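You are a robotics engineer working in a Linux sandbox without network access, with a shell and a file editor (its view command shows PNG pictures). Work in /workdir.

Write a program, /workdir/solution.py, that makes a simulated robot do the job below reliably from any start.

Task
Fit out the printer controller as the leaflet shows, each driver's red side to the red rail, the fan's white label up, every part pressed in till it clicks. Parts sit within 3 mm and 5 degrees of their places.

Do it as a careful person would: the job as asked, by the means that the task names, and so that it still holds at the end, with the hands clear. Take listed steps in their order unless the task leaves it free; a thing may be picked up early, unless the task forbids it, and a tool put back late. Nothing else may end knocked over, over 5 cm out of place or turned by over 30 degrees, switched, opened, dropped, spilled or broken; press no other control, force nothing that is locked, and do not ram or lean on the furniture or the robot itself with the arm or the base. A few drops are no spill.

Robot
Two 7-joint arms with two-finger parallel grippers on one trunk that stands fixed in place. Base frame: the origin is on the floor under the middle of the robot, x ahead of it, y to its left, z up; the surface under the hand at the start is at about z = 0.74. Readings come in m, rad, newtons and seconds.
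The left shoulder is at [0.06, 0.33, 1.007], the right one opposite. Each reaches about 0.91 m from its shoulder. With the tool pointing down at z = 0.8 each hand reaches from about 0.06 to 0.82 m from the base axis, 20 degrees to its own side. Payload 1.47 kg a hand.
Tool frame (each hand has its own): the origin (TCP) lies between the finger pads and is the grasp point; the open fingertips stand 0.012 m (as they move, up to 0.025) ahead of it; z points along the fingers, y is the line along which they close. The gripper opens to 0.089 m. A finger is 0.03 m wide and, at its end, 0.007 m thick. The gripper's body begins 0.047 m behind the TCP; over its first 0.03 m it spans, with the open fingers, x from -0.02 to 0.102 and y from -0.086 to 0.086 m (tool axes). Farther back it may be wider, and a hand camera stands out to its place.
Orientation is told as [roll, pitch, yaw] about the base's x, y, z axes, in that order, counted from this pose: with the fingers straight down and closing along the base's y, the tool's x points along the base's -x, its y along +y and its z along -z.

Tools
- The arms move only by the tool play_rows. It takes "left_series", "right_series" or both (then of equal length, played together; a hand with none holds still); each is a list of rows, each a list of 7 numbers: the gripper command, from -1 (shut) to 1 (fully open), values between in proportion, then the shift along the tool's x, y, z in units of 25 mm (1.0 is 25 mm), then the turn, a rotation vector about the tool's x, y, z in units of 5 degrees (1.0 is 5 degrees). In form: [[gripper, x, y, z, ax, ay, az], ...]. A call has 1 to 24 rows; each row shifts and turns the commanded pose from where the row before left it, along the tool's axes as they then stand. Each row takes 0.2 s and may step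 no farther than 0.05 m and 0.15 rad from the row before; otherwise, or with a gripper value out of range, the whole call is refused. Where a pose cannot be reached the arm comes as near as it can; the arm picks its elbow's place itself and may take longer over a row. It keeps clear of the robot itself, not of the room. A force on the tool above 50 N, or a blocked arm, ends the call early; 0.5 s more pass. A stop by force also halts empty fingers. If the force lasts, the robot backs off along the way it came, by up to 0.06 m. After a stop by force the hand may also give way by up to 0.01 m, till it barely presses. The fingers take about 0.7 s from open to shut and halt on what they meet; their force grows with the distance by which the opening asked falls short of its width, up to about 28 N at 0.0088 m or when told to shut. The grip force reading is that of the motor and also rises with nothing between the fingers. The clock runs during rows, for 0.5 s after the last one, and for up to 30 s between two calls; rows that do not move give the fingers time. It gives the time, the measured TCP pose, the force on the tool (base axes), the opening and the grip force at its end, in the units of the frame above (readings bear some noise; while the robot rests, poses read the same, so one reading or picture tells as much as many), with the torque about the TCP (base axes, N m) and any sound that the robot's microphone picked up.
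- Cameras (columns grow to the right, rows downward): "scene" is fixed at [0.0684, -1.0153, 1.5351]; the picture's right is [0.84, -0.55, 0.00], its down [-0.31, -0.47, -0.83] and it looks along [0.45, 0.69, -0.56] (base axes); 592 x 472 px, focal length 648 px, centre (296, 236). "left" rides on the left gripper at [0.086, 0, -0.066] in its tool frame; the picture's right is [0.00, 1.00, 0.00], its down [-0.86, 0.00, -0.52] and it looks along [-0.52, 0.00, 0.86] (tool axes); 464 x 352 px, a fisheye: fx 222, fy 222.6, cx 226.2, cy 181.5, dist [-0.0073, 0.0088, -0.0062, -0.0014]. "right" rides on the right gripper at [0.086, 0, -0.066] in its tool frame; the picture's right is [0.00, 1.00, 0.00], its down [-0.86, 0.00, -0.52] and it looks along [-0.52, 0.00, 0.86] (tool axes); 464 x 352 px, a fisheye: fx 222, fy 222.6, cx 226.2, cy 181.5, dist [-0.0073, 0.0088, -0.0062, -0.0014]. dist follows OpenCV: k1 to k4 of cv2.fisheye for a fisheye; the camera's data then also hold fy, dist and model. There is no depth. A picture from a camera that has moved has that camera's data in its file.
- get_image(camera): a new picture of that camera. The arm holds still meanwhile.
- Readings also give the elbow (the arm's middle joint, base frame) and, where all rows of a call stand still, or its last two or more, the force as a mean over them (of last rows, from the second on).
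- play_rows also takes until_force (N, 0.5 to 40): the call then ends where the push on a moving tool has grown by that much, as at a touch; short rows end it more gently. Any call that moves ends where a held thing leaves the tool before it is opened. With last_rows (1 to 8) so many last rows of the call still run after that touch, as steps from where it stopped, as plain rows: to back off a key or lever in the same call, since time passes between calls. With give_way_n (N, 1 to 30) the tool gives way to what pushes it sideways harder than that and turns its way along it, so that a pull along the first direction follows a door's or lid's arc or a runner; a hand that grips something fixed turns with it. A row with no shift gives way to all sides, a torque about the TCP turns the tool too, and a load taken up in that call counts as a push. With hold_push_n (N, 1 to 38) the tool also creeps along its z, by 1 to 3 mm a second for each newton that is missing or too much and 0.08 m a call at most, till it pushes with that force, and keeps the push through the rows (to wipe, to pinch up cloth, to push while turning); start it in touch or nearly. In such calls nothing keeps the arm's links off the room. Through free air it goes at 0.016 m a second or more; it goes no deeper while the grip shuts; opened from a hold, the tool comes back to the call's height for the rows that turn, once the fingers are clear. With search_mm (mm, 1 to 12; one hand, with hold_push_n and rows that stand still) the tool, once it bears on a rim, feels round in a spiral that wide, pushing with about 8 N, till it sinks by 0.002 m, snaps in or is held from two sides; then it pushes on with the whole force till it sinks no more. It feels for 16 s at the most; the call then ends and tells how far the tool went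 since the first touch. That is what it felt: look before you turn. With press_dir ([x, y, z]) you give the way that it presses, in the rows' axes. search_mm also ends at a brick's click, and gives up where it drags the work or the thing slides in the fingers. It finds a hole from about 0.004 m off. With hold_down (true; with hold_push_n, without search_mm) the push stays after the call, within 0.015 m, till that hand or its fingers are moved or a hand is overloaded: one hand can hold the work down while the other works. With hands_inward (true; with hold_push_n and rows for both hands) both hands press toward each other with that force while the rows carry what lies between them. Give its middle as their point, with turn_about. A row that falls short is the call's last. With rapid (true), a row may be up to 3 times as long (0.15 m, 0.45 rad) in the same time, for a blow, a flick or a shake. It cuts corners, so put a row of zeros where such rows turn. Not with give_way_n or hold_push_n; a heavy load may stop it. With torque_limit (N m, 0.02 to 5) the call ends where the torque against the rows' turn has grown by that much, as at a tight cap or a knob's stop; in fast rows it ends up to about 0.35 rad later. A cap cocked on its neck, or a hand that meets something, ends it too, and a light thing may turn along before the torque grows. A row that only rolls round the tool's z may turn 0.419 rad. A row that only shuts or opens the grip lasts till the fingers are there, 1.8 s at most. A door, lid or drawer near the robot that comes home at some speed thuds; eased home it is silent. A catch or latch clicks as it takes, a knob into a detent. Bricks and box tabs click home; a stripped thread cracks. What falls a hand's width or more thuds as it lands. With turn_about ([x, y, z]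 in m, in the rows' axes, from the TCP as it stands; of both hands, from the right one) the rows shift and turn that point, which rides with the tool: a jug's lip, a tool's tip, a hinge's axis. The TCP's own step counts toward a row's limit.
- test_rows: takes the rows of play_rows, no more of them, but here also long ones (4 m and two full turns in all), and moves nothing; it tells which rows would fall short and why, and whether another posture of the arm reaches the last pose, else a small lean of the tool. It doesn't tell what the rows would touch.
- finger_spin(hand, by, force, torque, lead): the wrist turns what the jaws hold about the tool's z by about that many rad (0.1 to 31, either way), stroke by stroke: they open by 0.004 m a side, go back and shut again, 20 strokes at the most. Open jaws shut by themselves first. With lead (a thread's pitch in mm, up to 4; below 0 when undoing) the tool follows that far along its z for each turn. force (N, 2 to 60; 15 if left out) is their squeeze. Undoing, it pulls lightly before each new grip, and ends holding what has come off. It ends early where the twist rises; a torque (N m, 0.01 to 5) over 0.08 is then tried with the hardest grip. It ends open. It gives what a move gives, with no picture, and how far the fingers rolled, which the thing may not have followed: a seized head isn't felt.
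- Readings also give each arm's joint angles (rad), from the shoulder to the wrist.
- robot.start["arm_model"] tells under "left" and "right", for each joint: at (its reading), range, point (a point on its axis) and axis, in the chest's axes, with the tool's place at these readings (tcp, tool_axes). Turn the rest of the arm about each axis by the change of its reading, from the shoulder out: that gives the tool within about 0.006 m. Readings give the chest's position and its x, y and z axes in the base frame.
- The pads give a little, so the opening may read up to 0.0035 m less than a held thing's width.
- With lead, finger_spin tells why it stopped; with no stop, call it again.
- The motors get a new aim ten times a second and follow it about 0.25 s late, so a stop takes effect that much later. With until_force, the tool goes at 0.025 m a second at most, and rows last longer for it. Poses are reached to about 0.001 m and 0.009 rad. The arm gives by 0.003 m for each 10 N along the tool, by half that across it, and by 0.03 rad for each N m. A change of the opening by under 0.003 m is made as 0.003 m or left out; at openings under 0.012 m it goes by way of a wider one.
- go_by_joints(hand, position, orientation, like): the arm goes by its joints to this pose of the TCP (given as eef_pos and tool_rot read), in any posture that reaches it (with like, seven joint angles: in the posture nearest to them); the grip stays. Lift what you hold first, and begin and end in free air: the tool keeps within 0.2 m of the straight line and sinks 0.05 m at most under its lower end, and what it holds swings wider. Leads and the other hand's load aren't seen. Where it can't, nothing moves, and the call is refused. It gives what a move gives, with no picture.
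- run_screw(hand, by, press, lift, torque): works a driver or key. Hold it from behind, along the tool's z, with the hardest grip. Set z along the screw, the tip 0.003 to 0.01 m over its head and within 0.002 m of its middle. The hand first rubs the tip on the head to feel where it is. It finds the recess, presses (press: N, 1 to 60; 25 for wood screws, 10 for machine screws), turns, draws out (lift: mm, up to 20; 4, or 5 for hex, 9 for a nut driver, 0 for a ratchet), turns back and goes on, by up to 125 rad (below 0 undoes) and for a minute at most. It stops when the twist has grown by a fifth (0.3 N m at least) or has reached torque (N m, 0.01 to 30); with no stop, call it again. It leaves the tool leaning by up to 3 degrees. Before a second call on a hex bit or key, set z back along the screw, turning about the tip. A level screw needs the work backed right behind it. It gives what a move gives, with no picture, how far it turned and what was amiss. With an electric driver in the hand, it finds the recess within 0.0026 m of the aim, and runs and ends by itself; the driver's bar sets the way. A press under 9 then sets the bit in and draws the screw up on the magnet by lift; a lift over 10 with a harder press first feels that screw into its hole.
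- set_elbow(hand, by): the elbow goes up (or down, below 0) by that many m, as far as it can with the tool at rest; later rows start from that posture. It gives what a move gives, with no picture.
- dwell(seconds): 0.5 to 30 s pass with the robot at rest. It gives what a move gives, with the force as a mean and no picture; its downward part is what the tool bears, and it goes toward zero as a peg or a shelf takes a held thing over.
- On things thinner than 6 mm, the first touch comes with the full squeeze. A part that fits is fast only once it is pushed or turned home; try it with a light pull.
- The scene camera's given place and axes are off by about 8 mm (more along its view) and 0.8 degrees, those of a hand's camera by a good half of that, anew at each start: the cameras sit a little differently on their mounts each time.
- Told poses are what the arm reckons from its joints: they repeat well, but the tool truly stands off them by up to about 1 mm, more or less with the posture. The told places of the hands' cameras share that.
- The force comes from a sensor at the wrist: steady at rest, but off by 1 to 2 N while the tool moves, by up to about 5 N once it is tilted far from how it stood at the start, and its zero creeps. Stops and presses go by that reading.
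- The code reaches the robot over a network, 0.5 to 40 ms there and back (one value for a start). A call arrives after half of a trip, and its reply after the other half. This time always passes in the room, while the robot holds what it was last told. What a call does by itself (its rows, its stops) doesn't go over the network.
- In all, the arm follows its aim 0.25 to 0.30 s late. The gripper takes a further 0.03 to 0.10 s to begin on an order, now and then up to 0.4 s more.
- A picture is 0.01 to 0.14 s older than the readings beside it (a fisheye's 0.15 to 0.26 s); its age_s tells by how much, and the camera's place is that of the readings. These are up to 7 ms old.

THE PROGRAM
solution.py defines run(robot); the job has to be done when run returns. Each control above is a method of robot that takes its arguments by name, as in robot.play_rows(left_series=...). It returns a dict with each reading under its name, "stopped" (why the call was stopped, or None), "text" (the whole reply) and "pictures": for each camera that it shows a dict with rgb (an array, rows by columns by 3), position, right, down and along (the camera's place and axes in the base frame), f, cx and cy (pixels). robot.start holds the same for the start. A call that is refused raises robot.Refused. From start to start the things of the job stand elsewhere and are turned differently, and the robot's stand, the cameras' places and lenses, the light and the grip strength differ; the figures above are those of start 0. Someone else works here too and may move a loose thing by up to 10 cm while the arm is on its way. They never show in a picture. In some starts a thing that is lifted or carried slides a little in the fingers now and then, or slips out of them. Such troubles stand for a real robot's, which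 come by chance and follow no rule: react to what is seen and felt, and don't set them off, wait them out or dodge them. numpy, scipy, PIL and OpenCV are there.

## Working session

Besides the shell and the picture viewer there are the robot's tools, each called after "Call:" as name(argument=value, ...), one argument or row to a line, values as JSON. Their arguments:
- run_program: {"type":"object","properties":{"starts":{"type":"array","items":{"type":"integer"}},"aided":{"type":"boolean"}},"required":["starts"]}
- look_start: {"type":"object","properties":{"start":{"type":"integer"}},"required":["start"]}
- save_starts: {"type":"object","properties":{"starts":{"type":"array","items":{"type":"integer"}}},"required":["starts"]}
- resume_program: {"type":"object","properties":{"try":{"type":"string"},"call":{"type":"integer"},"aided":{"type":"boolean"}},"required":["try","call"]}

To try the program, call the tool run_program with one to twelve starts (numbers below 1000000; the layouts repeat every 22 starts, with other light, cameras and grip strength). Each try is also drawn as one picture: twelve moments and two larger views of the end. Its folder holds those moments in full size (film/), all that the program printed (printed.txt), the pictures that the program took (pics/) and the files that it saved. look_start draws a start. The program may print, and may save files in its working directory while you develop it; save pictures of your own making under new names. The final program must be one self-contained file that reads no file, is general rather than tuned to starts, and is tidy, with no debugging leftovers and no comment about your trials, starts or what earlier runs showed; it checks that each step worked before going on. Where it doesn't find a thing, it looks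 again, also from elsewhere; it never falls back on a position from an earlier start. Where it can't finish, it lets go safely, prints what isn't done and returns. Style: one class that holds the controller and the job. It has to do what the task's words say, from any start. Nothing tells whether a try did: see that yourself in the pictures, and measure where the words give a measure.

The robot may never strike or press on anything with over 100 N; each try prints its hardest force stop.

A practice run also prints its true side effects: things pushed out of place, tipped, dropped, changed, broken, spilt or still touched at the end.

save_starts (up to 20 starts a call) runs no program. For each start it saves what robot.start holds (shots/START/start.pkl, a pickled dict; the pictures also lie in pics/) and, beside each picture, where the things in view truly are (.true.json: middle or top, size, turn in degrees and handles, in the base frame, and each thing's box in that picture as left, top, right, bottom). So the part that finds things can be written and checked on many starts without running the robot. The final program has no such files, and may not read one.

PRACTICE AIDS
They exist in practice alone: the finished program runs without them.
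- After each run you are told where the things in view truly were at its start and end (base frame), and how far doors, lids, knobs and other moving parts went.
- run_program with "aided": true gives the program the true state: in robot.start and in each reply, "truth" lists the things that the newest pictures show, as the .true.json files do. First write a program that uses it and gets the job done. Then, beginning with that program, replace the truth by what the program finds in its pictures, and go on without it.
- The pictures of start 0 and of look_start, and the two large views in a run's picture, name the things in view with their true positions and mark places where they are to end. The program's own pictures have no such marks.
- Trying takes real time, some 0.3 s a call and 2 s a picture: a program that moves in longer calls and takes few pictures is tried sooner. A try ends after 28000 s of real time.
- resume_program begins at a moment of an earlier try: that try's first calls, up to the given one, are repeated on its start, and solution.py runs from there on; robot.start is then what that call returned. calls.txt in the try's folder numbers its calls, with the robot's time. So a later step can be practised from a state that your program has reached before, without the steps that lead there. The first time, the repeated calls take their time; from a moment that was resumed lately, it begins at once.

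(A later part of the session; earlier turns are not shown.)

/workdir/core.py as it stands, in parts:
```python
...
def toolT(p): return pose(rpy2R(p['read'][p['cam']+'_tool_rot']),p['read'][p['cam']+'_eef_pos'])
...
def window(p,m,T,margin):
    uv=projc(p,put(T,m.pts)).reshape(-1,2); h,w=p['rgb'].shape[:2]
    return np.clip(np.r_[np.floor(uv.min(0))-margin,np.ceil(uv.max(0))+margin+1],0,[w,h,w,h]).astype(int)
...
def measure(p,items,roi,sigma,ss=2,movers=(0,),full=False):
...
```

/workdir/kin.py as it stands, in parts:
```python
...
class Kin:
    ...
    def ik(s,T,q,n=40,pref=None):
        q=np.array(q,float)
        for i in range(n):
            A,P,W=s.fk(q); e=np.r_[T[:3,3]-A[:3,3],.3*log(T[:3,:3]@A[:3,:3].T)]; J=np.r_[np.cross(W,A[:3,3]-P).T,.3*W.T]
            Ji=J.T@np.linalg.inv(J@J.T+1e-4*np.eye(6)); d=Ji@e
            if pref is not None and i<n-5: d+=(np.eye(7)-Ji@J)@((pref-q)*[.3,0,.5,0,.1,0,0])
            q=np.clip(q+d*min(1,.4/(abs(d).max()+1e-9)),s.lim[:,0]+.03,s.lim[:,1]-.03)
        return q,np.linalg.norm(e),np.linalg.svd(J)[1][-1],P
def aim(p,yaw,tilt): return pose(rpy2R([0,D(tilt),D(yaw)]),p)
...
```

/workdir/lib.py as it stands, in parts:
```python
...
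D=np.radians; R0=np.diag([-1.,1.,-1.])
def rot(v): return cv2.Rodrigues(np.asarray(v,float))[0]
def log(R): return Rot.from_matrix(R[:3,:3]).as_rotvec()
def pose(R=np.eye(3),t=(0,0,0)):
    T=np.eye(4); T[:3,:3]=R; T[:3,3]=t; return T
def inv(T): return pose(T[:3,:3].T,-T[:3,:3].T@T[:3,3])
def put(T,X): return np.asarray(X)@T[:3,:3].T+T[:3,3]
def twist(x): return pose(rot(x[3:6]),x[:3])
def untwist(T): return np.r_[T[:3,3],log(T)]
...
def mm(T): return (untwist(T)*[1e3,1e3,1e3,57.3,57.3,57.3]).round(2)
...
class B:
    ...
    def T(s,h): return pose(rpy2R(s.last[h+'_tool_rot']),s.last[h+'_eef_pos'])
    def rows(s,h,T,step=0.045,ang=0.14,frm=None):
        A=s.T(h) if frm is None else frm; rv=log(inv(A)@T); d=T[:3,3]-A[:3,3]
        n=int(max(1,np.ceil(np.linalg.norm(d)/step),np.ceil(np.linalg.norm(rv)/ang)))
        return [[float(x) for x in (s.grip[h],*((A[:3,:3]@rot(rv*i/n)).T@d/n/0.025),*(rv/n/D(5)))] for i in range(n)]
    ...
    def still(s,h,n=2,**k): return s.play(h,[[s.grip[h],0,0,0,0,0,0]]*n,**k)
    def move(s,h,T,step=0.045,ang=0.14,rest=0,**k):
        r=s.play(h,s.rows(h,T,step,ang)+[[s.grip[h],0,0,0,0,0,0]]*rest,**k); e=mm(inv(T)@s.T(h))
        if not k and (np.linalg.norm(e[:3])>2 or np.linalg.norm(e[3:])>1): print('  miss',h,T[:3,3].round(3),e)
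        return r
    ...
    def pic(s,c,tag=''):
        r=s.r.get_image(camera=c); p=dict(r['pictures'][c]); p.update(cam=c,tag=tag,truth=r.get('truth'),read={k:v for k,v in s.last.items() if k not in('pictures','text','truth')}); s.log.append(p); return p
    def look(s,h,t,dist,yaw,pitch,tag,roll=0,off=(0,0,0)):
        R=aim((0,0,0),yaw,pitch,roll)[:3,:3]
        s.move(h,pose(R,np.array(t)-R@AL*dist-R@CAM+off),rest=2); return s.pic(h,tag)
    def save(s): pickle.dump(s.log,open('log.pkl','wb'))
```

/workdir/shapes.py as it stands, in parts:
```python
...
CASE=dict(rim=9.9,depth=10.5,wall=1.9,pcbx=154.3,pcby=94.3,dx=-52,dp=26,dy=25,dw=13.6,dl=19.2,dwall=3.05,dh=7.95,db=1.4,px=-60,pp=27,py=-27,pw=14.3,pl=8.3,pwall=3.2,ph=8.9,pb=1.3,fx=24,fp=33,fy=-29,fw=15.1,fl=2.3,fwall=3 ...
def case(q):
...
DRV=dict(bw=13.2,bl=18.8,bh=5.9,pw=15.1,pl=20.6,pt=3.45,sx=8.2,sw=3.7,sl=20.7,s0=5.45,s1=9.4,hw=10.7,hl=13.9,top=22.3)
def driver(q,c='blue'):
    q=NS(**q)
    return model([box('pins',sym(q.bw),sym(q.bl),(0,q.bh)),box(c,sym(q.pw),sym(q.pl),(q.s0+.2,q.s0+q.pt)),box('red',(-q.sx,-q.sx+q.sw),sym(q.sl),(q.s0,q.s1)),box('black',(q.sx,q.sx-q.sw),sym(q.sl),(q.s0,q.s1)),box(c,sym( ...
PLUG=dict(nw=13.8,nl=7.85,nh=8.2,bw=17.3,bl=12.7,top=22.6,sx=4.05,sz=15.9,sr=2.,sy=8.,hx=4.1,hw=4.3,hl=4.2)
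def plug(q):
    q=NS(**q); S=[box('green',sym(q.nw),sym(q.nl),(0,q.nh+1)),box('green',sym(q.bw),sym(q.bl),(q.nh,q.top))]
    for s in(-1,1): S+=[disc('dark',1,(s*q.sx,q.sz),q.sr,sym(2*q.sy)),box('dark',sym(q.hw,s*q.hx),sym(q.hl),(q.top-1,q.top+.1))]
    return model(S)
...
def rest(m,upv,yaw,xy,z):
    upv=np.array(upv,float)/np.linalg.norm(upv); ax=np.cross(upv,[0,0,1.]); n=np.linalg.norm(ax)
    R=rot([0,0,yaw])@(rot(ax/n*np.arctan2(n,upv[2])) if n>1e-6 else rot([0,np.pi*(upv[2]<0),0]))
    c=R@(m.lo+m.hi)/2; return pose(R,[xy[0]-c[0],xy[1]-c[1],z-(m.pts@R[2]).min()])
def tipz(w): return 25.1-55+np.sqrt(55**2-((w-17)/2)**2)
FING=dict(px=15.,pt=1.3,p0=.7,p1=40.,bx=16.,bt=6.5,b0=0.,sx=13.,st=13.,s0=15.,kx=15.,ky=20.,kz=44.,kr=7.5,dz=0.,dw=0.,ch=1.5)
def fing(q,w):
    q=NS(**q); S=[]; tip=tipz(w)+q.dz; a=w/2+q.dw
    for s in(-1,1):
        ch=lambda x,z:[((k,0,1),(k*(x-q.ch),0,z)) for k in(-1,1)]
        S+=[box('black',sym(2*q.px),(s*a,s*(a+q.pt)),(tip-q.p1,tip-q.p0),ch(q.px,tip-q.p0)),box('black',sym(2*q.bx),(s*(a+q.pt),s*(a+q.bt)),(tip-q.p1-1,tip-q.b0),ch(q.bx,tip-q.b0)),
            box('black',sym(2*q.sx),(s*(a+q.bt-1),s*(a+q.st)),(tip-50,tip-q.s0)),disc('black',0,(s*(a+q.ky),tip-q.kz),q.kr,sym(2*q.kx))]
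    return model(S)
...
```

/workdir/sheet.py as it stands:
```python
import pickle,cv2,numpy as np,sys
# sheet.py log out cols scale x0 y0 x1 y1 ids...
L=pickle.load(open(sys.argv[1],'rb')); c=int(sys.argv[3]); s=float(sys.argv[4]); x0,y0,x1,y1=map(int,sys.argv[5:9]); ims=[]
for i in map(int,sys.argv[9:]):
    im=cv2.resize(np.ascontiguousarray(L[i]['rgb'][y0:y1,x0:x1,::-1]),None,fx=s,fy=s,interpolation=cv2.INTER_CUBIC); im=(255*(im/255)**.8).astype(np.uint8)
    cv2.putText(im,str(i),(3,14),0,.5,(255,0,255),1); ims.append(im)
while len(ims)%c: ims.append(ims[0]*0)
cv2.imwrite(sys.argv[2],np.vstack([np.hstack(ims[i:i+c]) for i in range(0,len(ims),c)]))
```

View /workdir/tmp/lid.png

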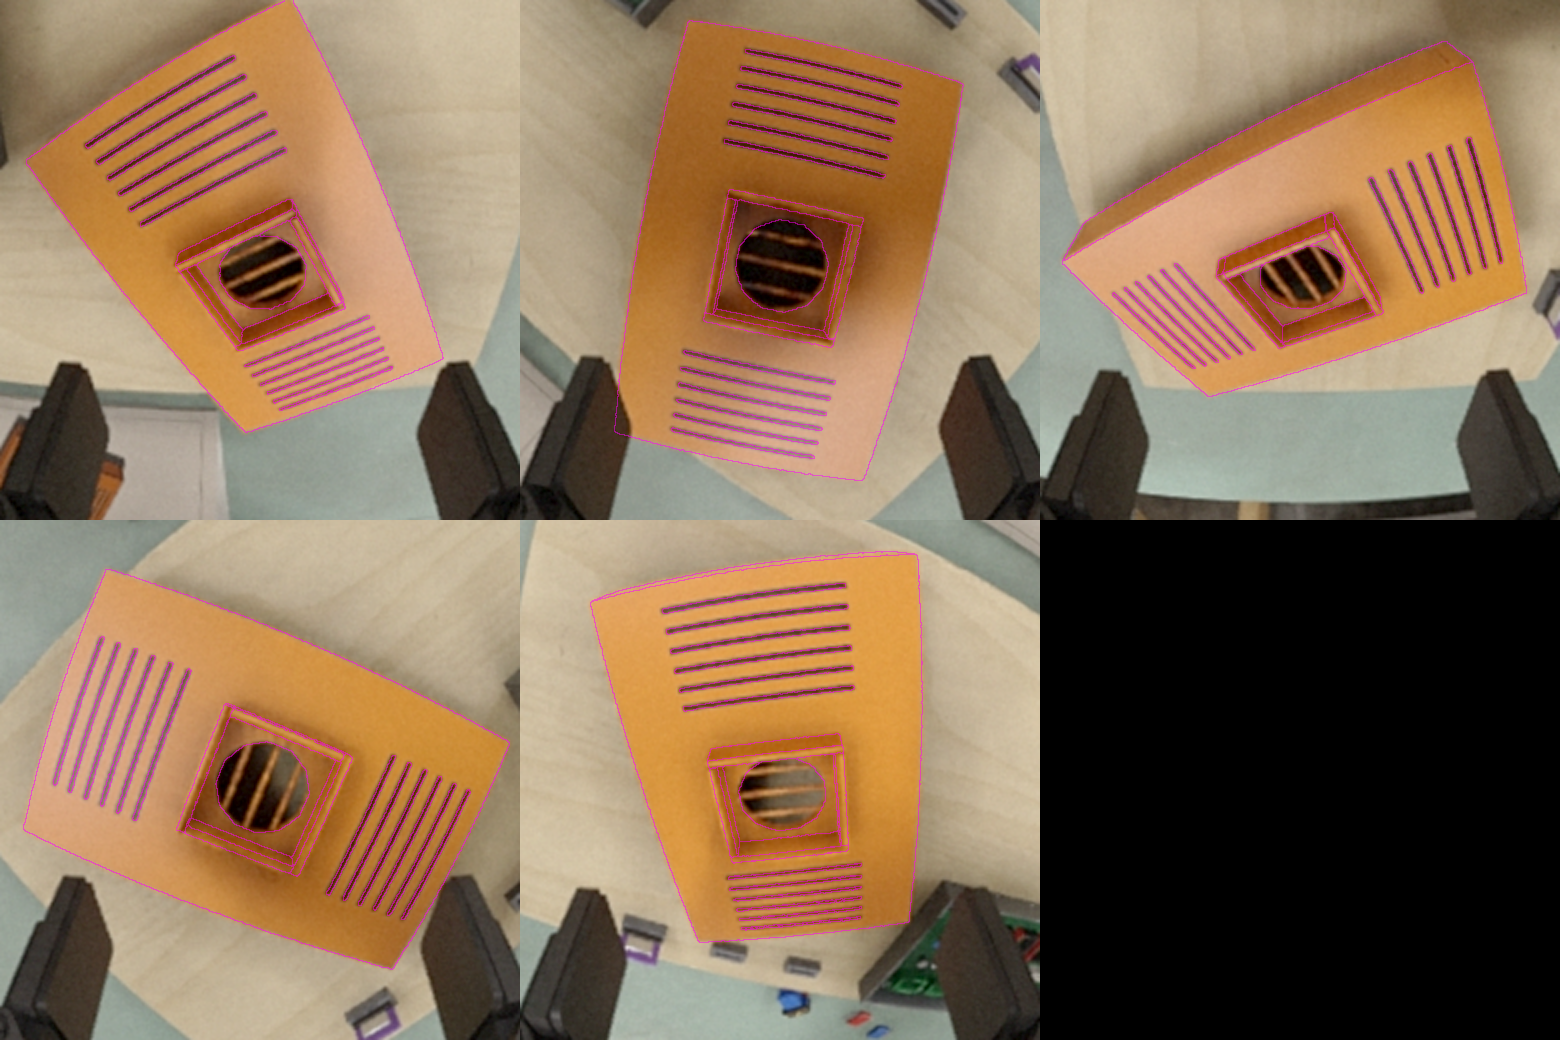

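```bash
cd /workdir; export OMP_NUM_THREADS=1 OPENBLAS_NUM_THREADS=1
cat > t8.py <<'EOF'
import json,glob,numpy as np
for s in range(22):
    th={}
    for f in glob.glob('shots/%d/pics/*.true.json'%s):
        for t in json.load(open(f))['things']: th[(t['name'],tuple(t['centre']))]=t
    th=list(th.values()); g=lambda n:[t for t in th if n in t['name']]
    c=g('case')[0]; b=g('board')[0]; a=np.radians(c['yaw']); R=np.array([[np.cos(a),-np.sin(a)],[np.sin(a),np.cos(a)]])
    S=np.array([[-52,25],[52,25],[-60,-27],[57,-29],[52,-3]])@R.T*1e-3+c['centre'][:2]
    d=lambda P,y:np.hypot(*(np.atleast_2d(P)[:,:2]-[.06,y]).T)
    P=np.array([t['centre'] for t in th if any(k in t['name'] for k in('driver','plug','fuse','fan','wifi','lid'))])
    far=np.sort(np.minimum(d(P,.33),d(P,-.33)))[::-1][:3]
    l=g('controller lid')
    print(s,'case',c['centre'][:2],c['yaw'],c['tilt'],'board',b['centre'][:2],b['yaw'],'R %.2f L %.2f'%(d(S,-.33).max(),d(S,.33).max()),'best %.2f'%np.minimum(d(S,.33),d(S,-.33)).max(),'far',far.round(2),'lid',[(t['centre'][:2],t['yaw'],t['tilt']) for t in l],len(P))
EOF
python3 t8.py; python3 -c "
from kin import *
st=pickle.load(open('shots/5/start.pkl','rb')); k=Kin(st,'right'); print(k.lim.round(2)); print(k.p.round(3)); print(k.T.round(3))
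for z in(.77,.80,.85,.9):
  for tilt in(0,-10,-20,-30):
    for x in np.arange(.7,1.1,.005):
        q,e,sv,P=k.ik(aim([x,-.33,z],0,tilt),[0,1,0,1,0,1,-2.7],n=60)
        if e>1e-3: break
    print(z,tilt,round(x-.065,3),end=' | ')
  print()
"
```

```text
0 case [0.506, -0.087] -21.0 6 board [0.659, -0.09] -90.0 R 0.56 L 0.67 best 0.56 far [0.73 0.71 0.69] lid [([0.721, 0.162], 120.0, 0)] 13
[[-3.05  3.05]
 [-2.02  2.06]
 [-3.05  3.05]
 [-0.05  3.16]
 [-3.05  3.05]
 [-1.66  3.11]
 [-3.05  3.05]]
[[ 0.06  -0.33   1.007]
 [ 0.06  -0.33   1.007]
 [ 0.028 -0.458  1.269]
 [ 0.078 -0.449  1.279]
 [ 0.412 -0.345  1.247]
 [ 0.412 -0.345  1.247]
 [ 0.482 -0.315  1.15 ]]
[[-1.     0.     0.001  0.483]
 [ 0.     1.     0.001 -0.315]
 [-0.001  0.001 -1.     1.   ]
 [ 0.     0.     0.     1.   ]]
0.77 0 0.705 | 0.77 -10 0.75 | 0.77 -20 0.795 | 0.77 -30 0.83 | 
0.8 0 0.7 | 0.8 -10 0.75 | 0.8 -20 0.79 | 0.8 -30 0.83 | 
0.85 0 0.69 | 0.85 -10 0.74 | 0.85 -20 0.79 | 0.85 -30 0.83 | 
0.9 0 0.675 | 0.9 -10 0.73 | 0.9 -20 0.78 | 0.9 -30 0.825 | Traceback (most recent call last):
  File "/workdir/t8.py", line 7, in <module>
    c=g('case')[0]; b=g('board')[0]; a=np.radians(c['yaw']); R=np.array([[np.cos(a),-np.sin(a)],[np.sin(a),np.cos(a)]])
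                      ~~~~~~~~~~^^^
IndexError: list index out of range
```

```bash
cd /workdir; export OMP_NUM_THREADS=1; python3 - <<'EOF'
import re
s=open('t8.py').read()
s=s.replace("glob.glob('shots/%d/pics/*.true.json'%s)","sum([glob.glob('shots/%d/pics/*.true.json'%k) for k in(s,s+22,s+44)],[])").replace("    c=g('case')[0]","    if not g('case'): print(s,'no case',len(th)); continue\n    c=g('case')[0]")
open('t8.py','w').write(s)
EOF
python3 t8.py
```

```text
0 case [0.506, -0.087] -21.0 6 board [0.659, -0.09] -90.0 R 0.56 L 0.67 best 0.56 far [0.73 0.71 0.69] lid [([0.721, 0.162], 120.0, 0)] 13Traceback (most recent call last):
  File "/workdir/t8.py", line 8, in <module>
    c=g('case')[0]; b=g('board')[0]; a=np.radians(c['yaw']); R=np.array([[np.cos(a),-np.sin(a)],[np.sin(a),np.cos(a)]])
                      ~~~~~~~~~~^^^
IndexError: list index out of range
```

```bash
cd /workdir; export OMP_NUM_THREADS=1; ls shots shots/1 shots/1/pics; python3 -c "
import json
print([t['name'] for t in json.load(open('shots/1/pics/000_scene.true.json'))['things']])"; sed -i "s/b=g('board')\[0\]/b=(g('board')+[dict(centre=[0,0],yaw=0)])[0]/" t8.py; python3 t8.py
```

```text
shots:
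0
1
10
11
12
13
14
15
16
17
18
19
2
20
21
22
23
24
25
3
4
44
45
5
6
7
8
9

shots/1:
pics
start.pkl

shots/1/pics:
000_left.json
000_left.png
000_left.true.json
000_right.json
000_right.png
000_right.true.json
000_scene.json
000_scene.png
000_scene.true.json
['controller case', 'driver module', 'driver module', 'driver module', 'driver module', 'driver module', 'terminal plug', 'terminal plug', 'terminal plug', 'flat fuse', 'flat fuse', 'wifi module', 'controller lid', 'lid fan', 'microfibre cloth']
0 case [0.506, -0.087] -21.0 6 board [0.659, -0.09] -90.0 R 0.56 L 0.67 best 0.56 far [0.73 0.71 0.69] lid [([0.721, 0.162], 120.0, 0)] 13
1 case [0.653, 0.018] -91.0 0 board [0, 0] 0 R 0.74 L 0.72 best 0.68 far [0.79 0.77 0.76] lid [([0.71, 0.294], -92.0, 0)] 19
2 case [0.497, -0.057] 47.0 5 board [0.661, -0.059] -91.0 R 0.58 L 0.62 best 0.58 far [0.69 0.68 0.68] lid [([0.716, 0.217], -96.0, 0)] 13
3 case [0.443, -0.085] 12.0 5 board [0.613, -0.049] -91.0 R 0.51 L 0.62 best 0.51 far [0.67 0.64 0.61] lid [([0.642, 0.151], 149.0, 0)] 13
4 case [0.599, 0.01] -90.0 0 board [0, 0] 0 R 0.69 L 0.68 best 0.63 far [0.78 0.72 0.71] lid [([0.705, 0.261], -161.0, 0)] 13
5 case [0.549, -0.04] -90.0 0 board [0.609, -0.04] -90.0 R 0.62 L 0.67 best 0.60 far [0.66 0.66 0.64] lid [([0.643, 0.157], 28.0, 0)] 13
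6 case [0.43, -0.038] 157.0 5 board [0.611, -0.015] -90.0 R 0.53 L 0.58 best 0.53 far [0.7  0.66 0.64] lid [([0.683, 0.177], 90.0, 0)] 13
7 case [0.549, -0.04] -90.0 0 board [0.609, -0.04] -90.0 R 0.62 L 0.67 best 0.60 far [0.69 0.68 0.62] lid [([0.66, 0.158], 57.0, 0)] 13
8 case [0.649, -0.04] -90.0 0 board [0, 0] 0 R 0.70 L 0.75 best 0.69 far [0.77 0.77 0.73] lid [([0.751, 0.195], 45.0, 0)] 13
9 case [0.549, -0.006] -112.0 0 board [0.606, 0.01] -90.0 R 0.64 L 0.63 best 0.61 far [0.74 0.68 0.64] lid [([0.661, 0.214], -167.0, 0)] 13
10 case [0.457, -0.023] -4.0 6 board [0.609, -0.04] -90.0 R 0.56 L 0.59 best 0.56 far [0.69 0.65 0.62] lid [([0.611, 0.184], 93.0, 0)] 13
11 case [0.699, 0.06] -90.0 0 board [0.759, 0.06] -90.0 R 0.80 L 0.74 best 0.74 far [0.82 0.79 0.73] lid [([0.768, 0.3], -45.0, 0)] 13
12 case [0.584, 0.001] 5.0 0 board [0.659, 0.01] -90.0 R 0.68 L 0.68 best 0.66 far [0.73 0.72 0.69] lid [([0.708, 0.19], 87.0, 0)] 13
13 case [0.568, 0.0] -94.0 0 board [0, 0] 0 R 0.66 L 0.65 best 0.61 far [0.79 0.68 0.68] lid [([0.739, 0.266], -78.0, 0)] 13
14 case [0.53, -0.034] -8.0 2 board [0.669, -0.022] -90.0 R 0.61 L 0.66 best 0.61 far [0.73 0.71 0.71] lid [([0.702, 0.186], 119.0, 0)] 13
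15 case [0.549, -0.04] -90.0 0 board [0.609, -0.04] -90.0 R 0.62 L 0.67 best 0.60 far [0.69 0.69 0.66] lid [([0.606, 0.213], -179.0, 0)] 13
16 case [0.602, -0.15] -90.0 0 board [0.662, -0.15] -90.0 R 0.61 L 0.78 best 0.61 far [0.72 0.71 0.69] lid [([0.687, 0.144], -51.0, 0)] 13
17 case [0.619, -0.007] 2.0 1 board [0.71, -0.045] -90.0 R 0.70 L 0.72 best 0.69 far [0.82 0.77 0.76] lid [([0.712, 0.148], -1.0, 0)] 13
18 case [0.699, -0.14] -90.0 0 board [0, 0] 0 R 0.71 L 0.84 best 0.71 far [0.81 0.78 0.78] lid [([0.744, 0.101], -104.0, 0)] 13
19 case [0.599, -0.09] -90.0 0 board [0.659, -0.09] -90.0 R 0.64 L 0.74 best 0.64 far [0.79 0.76 0.71] lid [([0.713, 0.13], 47.0, 0)] 13
20 case [0.603, 0.017] -91.0 0 board [0, 0] 0 R 0.69 L 0.67 best 0.64 far [0.78 0.75 0.69] lid [([0.657, 0.21], 98.0, 0)] 13
21 case [0.646, -0.043] -88.0 0 board [0, 0] 0 R 0.70 L 0.75 best 0.69 far [0.81 0.76 0.73] lid [([0.73, 0.211], 48.0, 0)] 13
```

```bash
cd /workdir; export OMP_NUM_THREADS=1; python3 - <<'EOF'
import pickle,re,numpy as np
q,Ms=pickle.load(open('tmp/fing.pkl','rb')); s=open('shapes.py').read()
s=re.sub(r'FING=.*','FING='+repr({k:round(float(v),2) for k,v in q.items()}),s)
s=re.sub(r'LID=dict.*','LID=dict(ox=168.,oy=108.,top=28.,fi=40.8,fw=3.,fh=38.,fb=1.,v0=40.,vp=7.,vw=1.5,vl=60.,hr=16.4)',s)
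s=re.sub(r'FUSE=dict.*','FUSE=dict(nw=14.4,nl=1.8,nh=6.3,bw=18.8,bl=4.8,top=18.8)',s)
s=re.sub(r'FAN=dict.*','FAN=dict(w=40.,h=19.9,r=17.9,lr=7.7)',s)
s=re.sub(r'WIFI=dict.*','WIFI=dict(hw=20.,hl=2.,h1=11.9,bw=24.4,bl=1.8,b0=10.,top=28.,sw=16.2,sl=5.2,s0=13.5,s1=21.2,ow=21.9,ol=3.4,wall=3.2,oh=6.9,ob=.8,o0=-1.,kw=24.4,kl=4.8,k0=7.6)',s)
open('shapes.py','w').write(s)
open('m5.py','w').write('MT={"right":np.array(%r),"left":np.array(%r)}\n'%(Ms[0].round(6).tolist(),Ms[2].round(6).tolist()))
EOF
cat > lib2.py <<'EOF'
def dz(T,z): return pose(T[:3,:3],T[:3,3]+[0,0,z])
def grasp(a,d,p,w):
    a=np.array(a,float); d=np.array(d,float)/np.linalg.norm(d); return pose(np.c_[np.cross(a,d),a,d],(np.array(p)-tipz(w)*d)*1e-3)
class C(B):
    def view(s,h,tag): p=s.pic(h,tag); return p,toolT(p)@MT[h]
    def fitw(s,views,m,W,sig=(4,3,3,2,2,1.5,1.5,1,1,.7,.7),prior=(3e4,3),others=()):
        W0=W; P=np.diag([prior[0]]*3+[prior[1]]*3).astype(float)
        for sg in sig:
            H=P.copy(); g=-P@untwist(inv(W0)@W)
            for p,Cm in views:
                T=inv(Cm)@W; (h,b),=measure(p,[(m,T),(fing(FING,p['read'][p['cam']+'_width']*1e3),inv(MT[p['cam']]))]+[(a,inv(Cm)@x) for a,x in others],window(p,m,T,10),sg); H+=h; g+=b
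            W=W@twist(np.linalg.solve(H,g)*1.2)
        print('   fit moved',mm(inv(W0)@W)); return W
    def grip_(s,h,w):
        s.grip[h]=float(np.clip(w/89*2-1,-1,1)); s.still(h,4); print('   grip',w,'->',s.last[h+'_width'],s.last[h+'_grasp_force'],s.last[h+'_force'])
    def go(s,h,T,**k): return s.move(h,T,rest=0 if k else 2,**k)
    def say(s,h,tag):
        r=s.last; print('  ',tag,r[h+'_eef_pos'],r[h+'_force'],r[h+'_width'],r['stopped'] and r['stopped'][:90],{k:v for k,v in r.items() if not k.startswith(('left','right','chest','text','pictures','truth','stopped','clock'))})
    def push(s,h,T,fs=(3,8,14,22,32)):
        for f in fs:
            s.last=s.r.play_rows(**{h+'_series':s.rows(h,T,.002)[:24]},until_force=f); s.say(h,'push %g'%f)
EOF
cat > exp4.py <<'EOF'
def run(robot):
    b=C(robot); h='right'; S=np.array([.37,-.24,.7405]); Z=np.array([0,0,1.])
    try:
        b.move('left',aim([0.4,0.35,1.05],0)); b.grip_(h,45)
        mc=case(CASE); WC=pose(rot([0,0,-np.pi/2]),[.549,-.04,.7625])
        s13,c13=np.sin(D(13)),np.cos(D(13))
        for name,m,upv,yaw,xy,z in(('driver',driver(DRV),(c13,0,-s13),-161+180,(.427,-.147),.74),('plug',plug(PLUG),(0,1,0),44,(.598,-.17),.752)):
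            print(name); W=rest(m,upv,D(yaw),xy,z); c=put(W,(m.lo+m.hi)/2)
            V=[]
            for y in(-30,-100): b.look(h,c,.135,y,15,name); V.append((b.log[-1],toolT(b.log[-1])@MT[h]))
            W=b.fitw(V,m,W); c=put(W,(m.lo+m.hi)/2)
            ax=W[:3,1] if name=='driver' else W[:3,0]; w=20.7 if name=='driver' else 17.3
            head=W[:3,2]*[1,1,0]; head/=np.linalg.norm(head); y0=np.degrees(np.arctan2(-head[1],-head[0])); y0=y0-360*(y0>20); print('yaw',y0)
            T=aim([c[0],c[1],z+.002+tipz(w)*1e-3],y0)
            b.move(h,aim(dz(T,.06)[:3,3],(y0-100)/2)); b.go(h,dz(T,.05)); b.grip_(h,w+12); b.go(h,T); b.pic(h,'pre'); b.grip_(h,0); G=inv(b.T(h))@W
            b.go(h,dz(T,.06)); b.pic(h,'held')
            T=aim(S+[0,0,.0025+tipz(w)*1e-3],-75); b.move(h,aim(dz(T,.08)[:3,3],(y0-75)/2)); b.go(h,dz(T,.04)); b.go(h,T); W=b.T(h)@G; b.grip_(h,w+12); b.go(h,dz(T,.03))
            V=[b.view(h,'spot')]
            t0,t1=(-35,50) if name=='driver' else (-35,55)
            R=aim(S,-75,t0)[:3,:3]; b.go(h,pose(R,S+[0,0,.06]))
            V.append(b.view(h,'spot')); W=b.fitw(V,m,W)
            head=W[:3,2]*[1,1,0]; head/=np.linalg.norm(head); y0=np.degrees(np.arctan2(-head[1],-head[0])); R=aim(S,y0,t0)[:3,:3]
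            N=W[:3,3]+head*(.0235 if name=='driver' else .026); N[2]=S[2]+.001
            T=pose(R,N-R@[.015,0,tipz(w)*1e-3]); b.go(h,dz(T,.03)); b.go(h,T); b.pic(h,'pre'); b.grip_(h,0); G=inv(b.T(h))@W
            b.go(h,dz(T,.05)); p,Cm=b.view(h,'held'); b.fitw([(p,Cm)],m,b.T(h)@G,prior=(1e6,30))
            T=aim(S,y0,t1); P=put(T@G,m.pts).reshape(-1,3); F=put(T,[-.015,0,tipz(w)*1e-3]); print('lowest part',P[:,2].min()-S[2],'finger',F[2]-S[2],'tilt',np.degrees(np.arccos((T@G)[2,2])))
            T=dz(T,S[2]-P[:,2].min()+.0003); b.go(h,dz(T,.04)); b.pic(h,'over'); b.go(h,T); b.say(h,'down'); b.pic(h,'down'); W=b.T(h)@G; b.grip_(h,w+12); b.say(h,'open'); b.pic(h,'released'); b.go(h,dz(T,.04))
            W=pose(rot([0,0,np.arctan2(W[1,1],W[0,1])-np.pi/2]) if name=='driver' else rot([0,0,np.arctan2(W[1,0],W[0,0])]),[W[0,3],W[1,3],S[2]])
            V=[b.view(h,'stand')]; w=13.9 if name=='driver' else 12.7
            Gs=[W@grasp((0,s,0),(0,0,-1),(0,0,11.5),w) for s in(1,-1)]; T=min(Gs,key=lambda T:abs(log(inv(aim(S,-100))@T)[2])); b.go(h,dz(T,.03)); V.append(b.view(h,'stand')); W=b.fitw(V,m,W)
            Gs=[W@grasp((0,s,0),(0,0,-1),(0,0,11.5),w) for s in(1,-1)]; T=min(Gs,key=lambda T:abs(log(inv(aim(S,-100))@T)[2])); T=aim(T[:3,3],np.degrees(np.arctan2(-T[1,0],-T[0,0])))
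            b.go(h,T); b.pic(h,'pre'); b.grip_(h,0); G=inv(b.T(h))@W; b.go(h,dz(T,.08))
            sock=pose(t=[-.052,.025,0]) if name=='driver' else pose(t=[-.06,-.027,0])
            if name=='plug' and G[0,0]<0: G=G@twist([0,0,0,0,0,np.pi])
            T=WC@sock@inv(G); y1=np.degrees(np.arctan2(-T[1,0],-T[0,0])); y1=y1-360*(y1>20); print('insert yaw',y1)
            b.move(h,aim(dz(T,.07)[:3,3],(y1-100)/2)); b.go(h,dz(T,.06)); b.go(h,dz(T,.02)); v=b.view(h,'hover'); W=b.fitw([v],m,b.T(h)@G,prior=(1e6,30),sig=(1.5,1,1,.7,.7,.7),others=[(mc,WC)]); WC=b.fitw([v],mc,WC,others=[(m,W)],sig=(2,1.5,1,1,.7,.7))
            T=WC@sock@inv(G); b.go(h,dz(T,.011)); print('goal',T[:3,3].round(4),mm(inv(dz(T,.011))@b.T(h))); b.push(h,dz(T,-.008)); b.pic(h,'pushed'); b.grip_(h,w+6); b.go(h,dz(T,.05)); b.pic(h,'after'); b.grip_(h,45)
            b.move(h,aim([.48,-.15,.88],(y1-30)/2))
    finally: b.save()
EOF
cat > mk.sh <<'EOF'
# mk.sh expN.py -> solution.py for experiments
(cat core.py; tail -n +2 shapes.py; cat lib.py m5.py lib2.py $1) > solution.py
EOF
sh mk.sh exp4.py
```

```text
(no output)
```

Call:
run_program(
  starts=[5],
)

```text
start 5: the program ran to its end; ended at 144 s after 114 calls; force stops 0; side effects: none; picture: runs/007_start5/film.png
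truly, at the start (base frame, m): controller case middle [0.549, -0.04, 0.762], turned -90.0 degrees; driver module middle [0.688, -0.232, 0.76], turned -59.0 degrees; driver module middle [0.448, 0.074, 0.748], turned 52.0 degrees; driver module middle [0.695, -0.27, 0.76], turned 18.0 degrees; driver module middle [0.427, -0.147, 0.748], turned -161.0 degrees; driver module middle [0.544, -0.344, 0.76], turned -15.0 degrees; terminal plug middle [0.598, -0.17, 0.758], turned 44.0 degrees; terminal plug middle [0.597, -0.307, 0.758], turned 3.0 degrees; terminal plug middle [0.705, -0.17, 0.758], turned -166.0 degrees; flat fuse middle [0.428, 0.007, 0.743], turned -20.0 degrees; flat fuse middle [0.406, -0.03, 0.743], turned 176.0 degrees; wifi module middle [0.504, 0.195, 0.767], turned -90.0 degrees; controller lid middle [0.643, 0.157, 0.774], turned 28.0 degrees; lid fan middle [0.684, -0.103, 0.762], turned -19.0 degrees; microfibre cloth middle [0.608, -0.513, 0.76], its own corners [[0.596, -0.498, 0.741], [0.553, -0.582, 0.741], [0.68, -0.527, 0.741], [0.673, -0.41, 0.741]], 22% lying open; controller kit board middle [0.609, -0.04, 0.75], turned -90.0 degrees
truly, at the end (base frame, m): controller case middle [0.549, -0.04, 0.762], turned -90.0 degrees; driver module middle [0.688, -0.232, 0.76], turned -59.0 degrees; driver module middle [0.448, 0.074, 0.748], turned 52.0 degrees; driver module middle [0.695, -0.27, 0.76], turned 18.0 degrees; driver module middle [0.574, 0.012, 0.775], turned -90.0 degrees; driver module middle [0.544, -0.344, 0.76], turned -15.0 degrees; terminal plug middle [0.522, 0.02, 0.775], turned 90.0 degrees; terminal plug middle [0.597, -0.307, 0.758], turned 3.0 degrees; terminal plug middle [0.705, -0.17, 0.758], turned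 -166.0 degrees; flat fuse middle [0.428, 0.007, 0.743], turned -20.0 degrees; flat fuse middle [0.406, -0.03, 0.743], turned 176.0 degrees; wifi module middle [0.504, 0.195, 0.767], turned -90.0 degrees; controller lid middle [0.643, 0.157, 0.774], turned 28.0 degrees; lid fan middle [0.684, -0.103, 0.762], turned -19.0 degrees; controller kit board middle [0.609, -0.04, 0.75], turned -90.0 degrees; leaflet middle [0.87, -0.081, 0.873], turned -90.0 degrees
0.0125 0.8003] [ 0.05 -0.04  0.78  0.15  0.11  0.11]
   push 3 [0.5744, 0.0124, 0.805] [-0.2, 0.0, 0.1] 0.0141 stopped in row 6 (right hand): the force on the tool changed by as much as was asked; the  {}
   push 8 [0.5737, 0.0122, 0.8026] [0.2, -0.9, 0.6] 0.0141 stopped in row 5 (right hand): the force on the tool changed by as much as was asked; the  {}
   push 14 [0.5738, 0.0122, 0.8026] [-0.4, -0.5, 0.7] 0.0141 stopped in row 5 (right hand): the force on the tool changed by as much as was asked; the  {}
   push 22 [0.5739, 0.0121, 0.8025] [-9.2, -6.4, 17.7] 0.0141 None {}
   push 32 [0.5744, 0.0115, 0.8012] [-17.6, -12.3, 33.4] 0.0141 None {}
   grip 19.9 -> 0.0198 0.1 [-0.2, -0.3, 0.2]
  miss right [0.574 0.013 0.85 ] [ 3.42 -0.73 19.3  -0.16 -0.46 -0.24]
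   grip 45 -> 0.0448 0.0 [-0.3, -0.5, -0.1]
plug
   fit moved [ 0.01  0.12  0.01 -1.26  0.46  0.71]
yaw -225.55182791261853
   grip 29.3 -> 0.0288 0.0 [-0.1, 0.1, 0.2]
   grip 0 -> 0.0179 27.9 [-0.1, 0.0, 0.0]
   grip 29.3 -> 0.0288 0.0 [-0.3, -0.2, 0.3]
   fit moved [-0.13 -2.21 -0.08  3.17 -0.28 -0.34]
   grip 0 -> 0.0179 28.1 [0.2, -1.3, 1.1]
   fit moved [ 0.09  0.    0.18 -3.28  0.53 -0.21]
lowest part -0.028454908224702646 finger -0.02668393189407503 tilt 1.7951883094628045
   down [0.3694, -0.239, 0.7694] [0.9, -1.4, -2.1] 0.0179 None {}
   grip 29.3 -> 0.0288 0.1 [0.9, -1.5, -1.9]
   open [0.3694, -0.239, 0.7694] [0.9, -1.5, -1.9] 0.0288 None {}
   fit moved [ 1.03 -0.02  0.17  0.81 -0.31  1.23]
   grip 0 -> 0.0131 27.8 [-0.3, 0.0, 0.3]
insert yaw -270.10896875694857
   fit moved [ 0.   -0.   -0.14  0.09 -1.23  0.66]
   fit moved [ 0.44  0.09 -0.21  0.06  0.07 -0.11]
goal [0.5218 0.0205 0.7998] [-0.29 -0.11  0.26 -0.03  0.03  0.22]
   push 3 [0.5218, 0.0208, 0.8076] [-0.1, 0.2, -0.1] 0.0128 stopped in row 4 (right hand): the force on the tool changed by as much as was asked; the  {}
   push 8 [0.5216, 0.0212, 0.806] [0.0, 0.4, -0.6] 0.0128 stopped in row 5 (right hand): the force on the tool changed by as much as was asked; the  {}
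   push 14 [0.5218, 0.0212, 0.8052] [-0.4, 0.4, -0.8] 0.0128 stopped in row 6 (right hand): the force on the tool changed by as much as was asked; the  {}
   push 22 [0.5219, 0.0212, 0.802] [-8.1, -0.7, 15.2] 0.0128 None {}
   push 32 [0.5222, 0.0213, 0.8001] [-13.2, -1.7, 30.2] 0.0128 None {'heard': 'snap'}
   grip 18.7 -> 0.0189 0.0 [-0.1, 0.0, -0.1]
  miss right [0.522 0.021 0.85 ] [ 1.7   0.88 17.85  0.37  0.48  0.04]
   grip 45 -> 0.0448 0.0 [-0.5, 0.0, -0.3]
```

```bash
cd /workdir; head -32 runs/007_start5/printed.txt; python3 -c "
import pickle
L=pickle.load(open('runs/007_start5/log.pkl','rb'));print([(i,p['tag']) for i,p in enumerate(L)])"
python3 sheet.py runs/007_start5/log.pkl tmp/a.png 6 1.8 156 160 296 300 $(seq 2 15) $(seq 18 31)
```

```text
   grip 45 -> 0.0451 0.0 [0.0, 0.1, -0.2]
driver
   fit moved [ 1.11 -0.69 -0.22 -0.21 -3.63 -1.43]
yaw 18.73529772301329
   grip 32.7 -> 0.0323 0.1 [0.0, 0.0, 0.4]
   grip 0 -> 0.0208 27.6 [0.2, 0.0, 0.5]
   grip 32.7 -> 0.0326 0.2 [0.0, 0.0, 0.2]
   fit moved [-1.24 -0.52  0.61 -0.26  1.27  2.47]
   grip 0 -> 0.0208 27.8 [0.2, -1.1, 0.9]
   fit moved [ 0.8   0.12  0.19 -0.47  0.33 -0.85]
lowest part -0.029317791405231053 finger -0.02760463052989559 tilt 20.292422414396402
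   down [0.3699, -0.2398, 0.7698] [0.8, -1.2, -2.0] 0.0208 None {}
   grip 32.7 -> 0.0326 0.1 [0.9, -1.3, -2.1]
   open [0.3698, -0.2398, 0.7698] [0.9, -1.3, -2.1] 0.0326 None {}
   fit moved [ 1.12  0.19  0.27 -0.15  3.88 -0.91]
   grip 0 -> 0.0141 27.8 [-0.3, -0.2, 0.2]
insert yaw -89.93417390144548
  miss right [0.574 0.012 0.869] [ 0.79  1.07  1.52 -0.   -0.11 -0.14]
   fit moved [-0.18  0.26  0.1   0.71  2.03 -1.38]
   fit moved [-0.63  0.12  0.94 -0.03  0.04 -0.03]
goal [0.5738 0.0125 0.8003] [ 0.05 -0.04  0.78  0.15  0.11  0.11]
   push 3 [0.5744, 0.0124, 0.805] [-0.2, 0.0, 0.1] 0.0141 stopped in row 6 (right hand): the force on the tool changed by as much as was asked; the  {}
   push 8 [0.5737, 0.0122, 0.8026] [0.2, -0.9, 0.6] 0.0141 stopped in row 5 (right hand): the force on the tool changed by as much as was asked; the  {}
   push 14 [0.5738, 0.0122, 0.8026] [-0.4, -0.5, 0.7] 0.0141 stopped in row 5 (right hand): the force on the tool changed by as much as was asked; the  {}
   push 22 [0.5739, 0.0121, 0.8025] [-9.2, -6.4, 17.7] 0.0141 None {}
   push 32 [0.5744, 0.0115, 0.8012] [-17.6, -12.3, 33.4] 0.0141 None {}
   grip 19.9 -> 0.0198 0.1 [-0.2, -0.3, 0.2]
  miss right [0.574 0.013 0.85 ] [ 3.42 -0.73 19.3  -0.16 -0.46 -0.24]
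   grip 45 -> 0.0448 0.0 [-0.3, -0.5, -0.1]
plug
   fit moved [ 0.01  0.12  0.01 -1.26  0.46  0.71]
yaw -225.55182791261853
[(0, 'driver'), (1, 'driver'), (2, 'pre'), (3, 'held'), (4, 'spot'), (5, 'spot'), (6, 'pre'), (7, 'held'), (8, 'over'), (9, 'down'), (10, 'released'), (11, 'stand'), (12, 'stand'), (13, 'pre'), (14, 'hover'), (15, 'pushed'), (16, 'after'), (17, 'plug'), (18, 'plug'), (19, 'pre'), (20, 'held'), (21, 'spot'), (22, 'spot'), (23, 'pre'), (24, 'held'), (25, 'over'), (26, 'down'), (27, 'released'), (28, 'stand'), (29, 'stand'), (30, 'pre'), (31, 'hover'), (32, 'pushed'), (33, 'after')]
```

View /workdir/tmp/a.png

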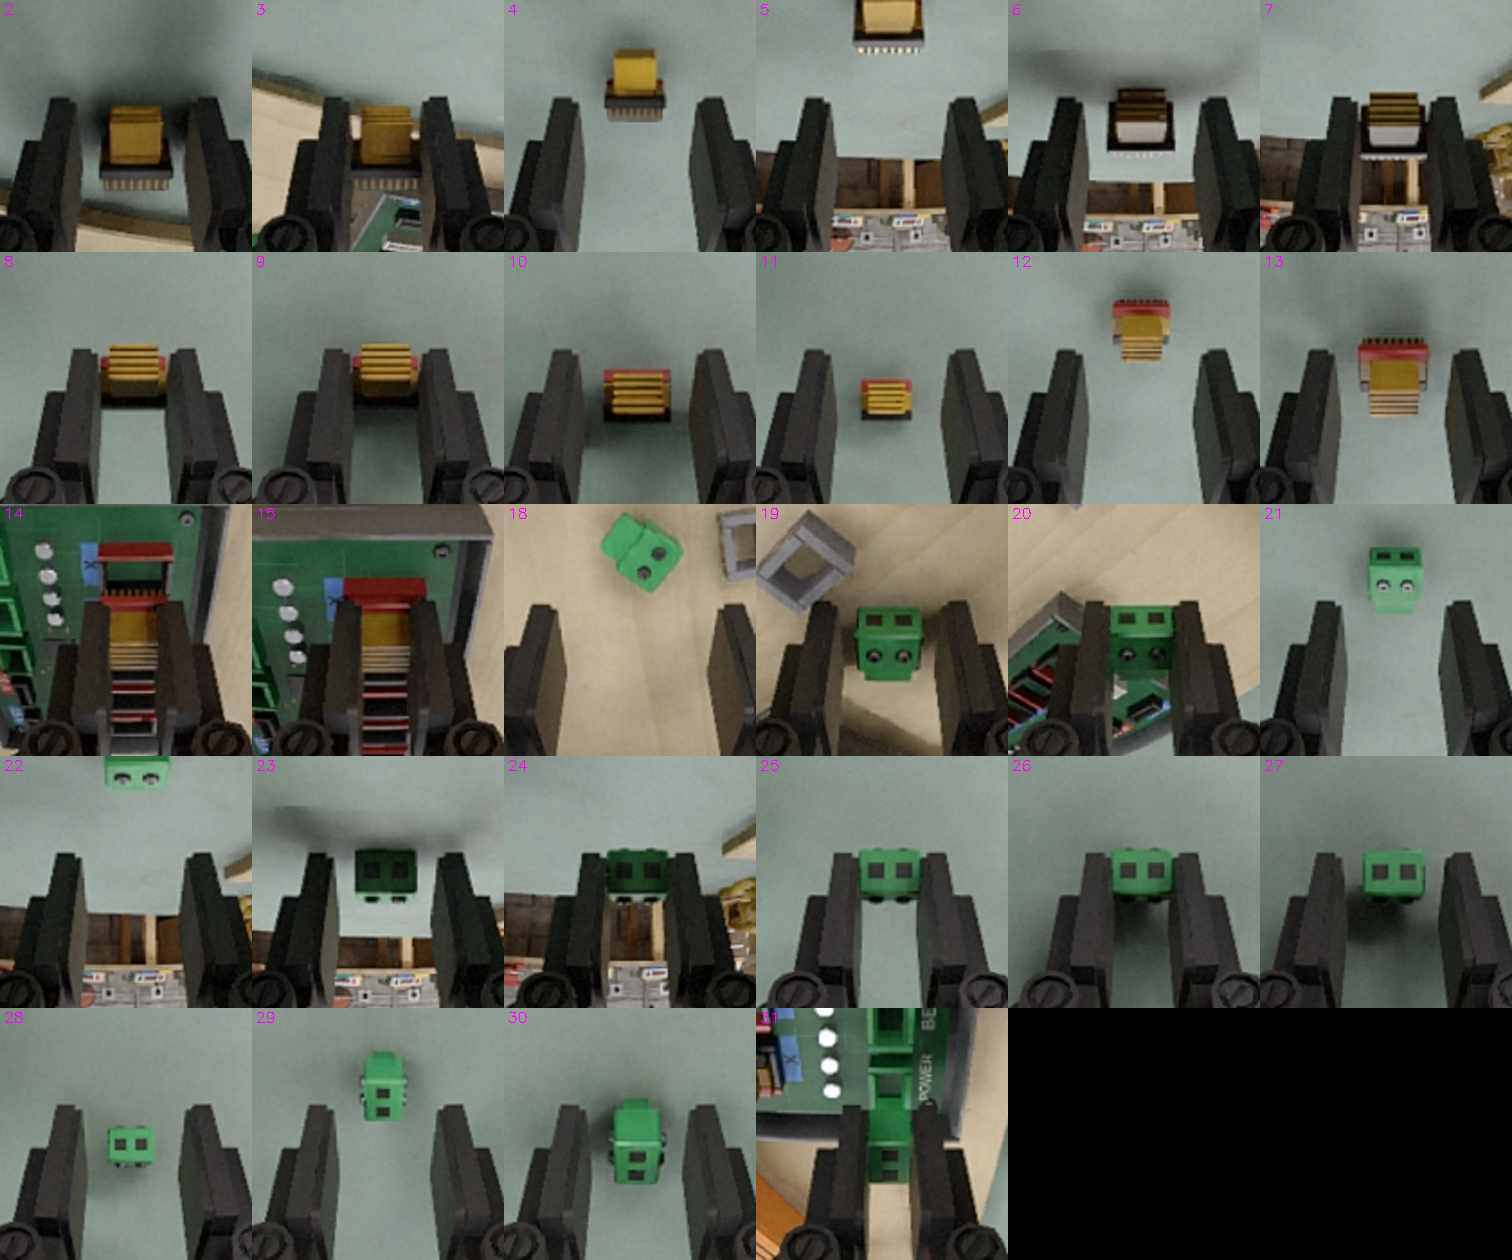

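```bash
cd /workdir; sed -n 40,62p runs/007_start5/calls.txt | cut -c1-260; grep -n -i "snap\|heard\|click" runs/007_start5/calls.txt | head
```

```text
40 45.2 s get_image
41 46.7 s play_rows
42 48.1 s play_rows
43 50.2 s play_rows
44 51.4 s play_rows
45 52.5 s play_rows
46 52.5 s get_image
47 53.9 s play_rows
48 55.6 s play_rows
49 57.1 s play_rows
50 58.7 s play_rows
51 60.5 s play_rows
52 62.2 s play_rows
53 62.2 s get_image
54 64.6 s play_rows
55 66.0 s play_rows
56 66.0 s get_image
57 67.6 s play_rows
58 69.9 s play_rows
59 72.7 s play_rows
60 72.7 s get_image
61 75.4 s play_rows
62 75.4 s get_image
```

```bash
cd /workdir; cat > exp5.py <<'EOF'
def run(robot):
    b=C(robot); h='right'; b.grip[h]=-1.; b.say(h,'start')
    def do(tag,rows,**k):
        t=b.last['clock']; b.last=robot.play_rows(right_series=rows,**k); b.say(h,tag); print('      ',round(b.last['clock']-t,1),b.last['right_tool_rot'],b.last['right_wrist_torque'],[l for l in b.last['text'].split('\n') if not l.startswith(('left','right','chest','clock'))])
    Z=[[-1,0,0,0,0,0,0]]
    do('touch',[[-1,0,0,.08,0,0,0]]*8,until_force=5)
    for f in(8,14,20,26,32,38): do('hold%d'%f,Z*6,hold_push_n=f,give_way_n=2)
    do('still',Z*3)
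    b.grip_(h,22); b.say(h,'open'); do('up',[[-.5,0,0,-1,0,0,0]]); b.pic(h)
EOF
sh mk.sh exp5.py
```

```text
(no output)
```

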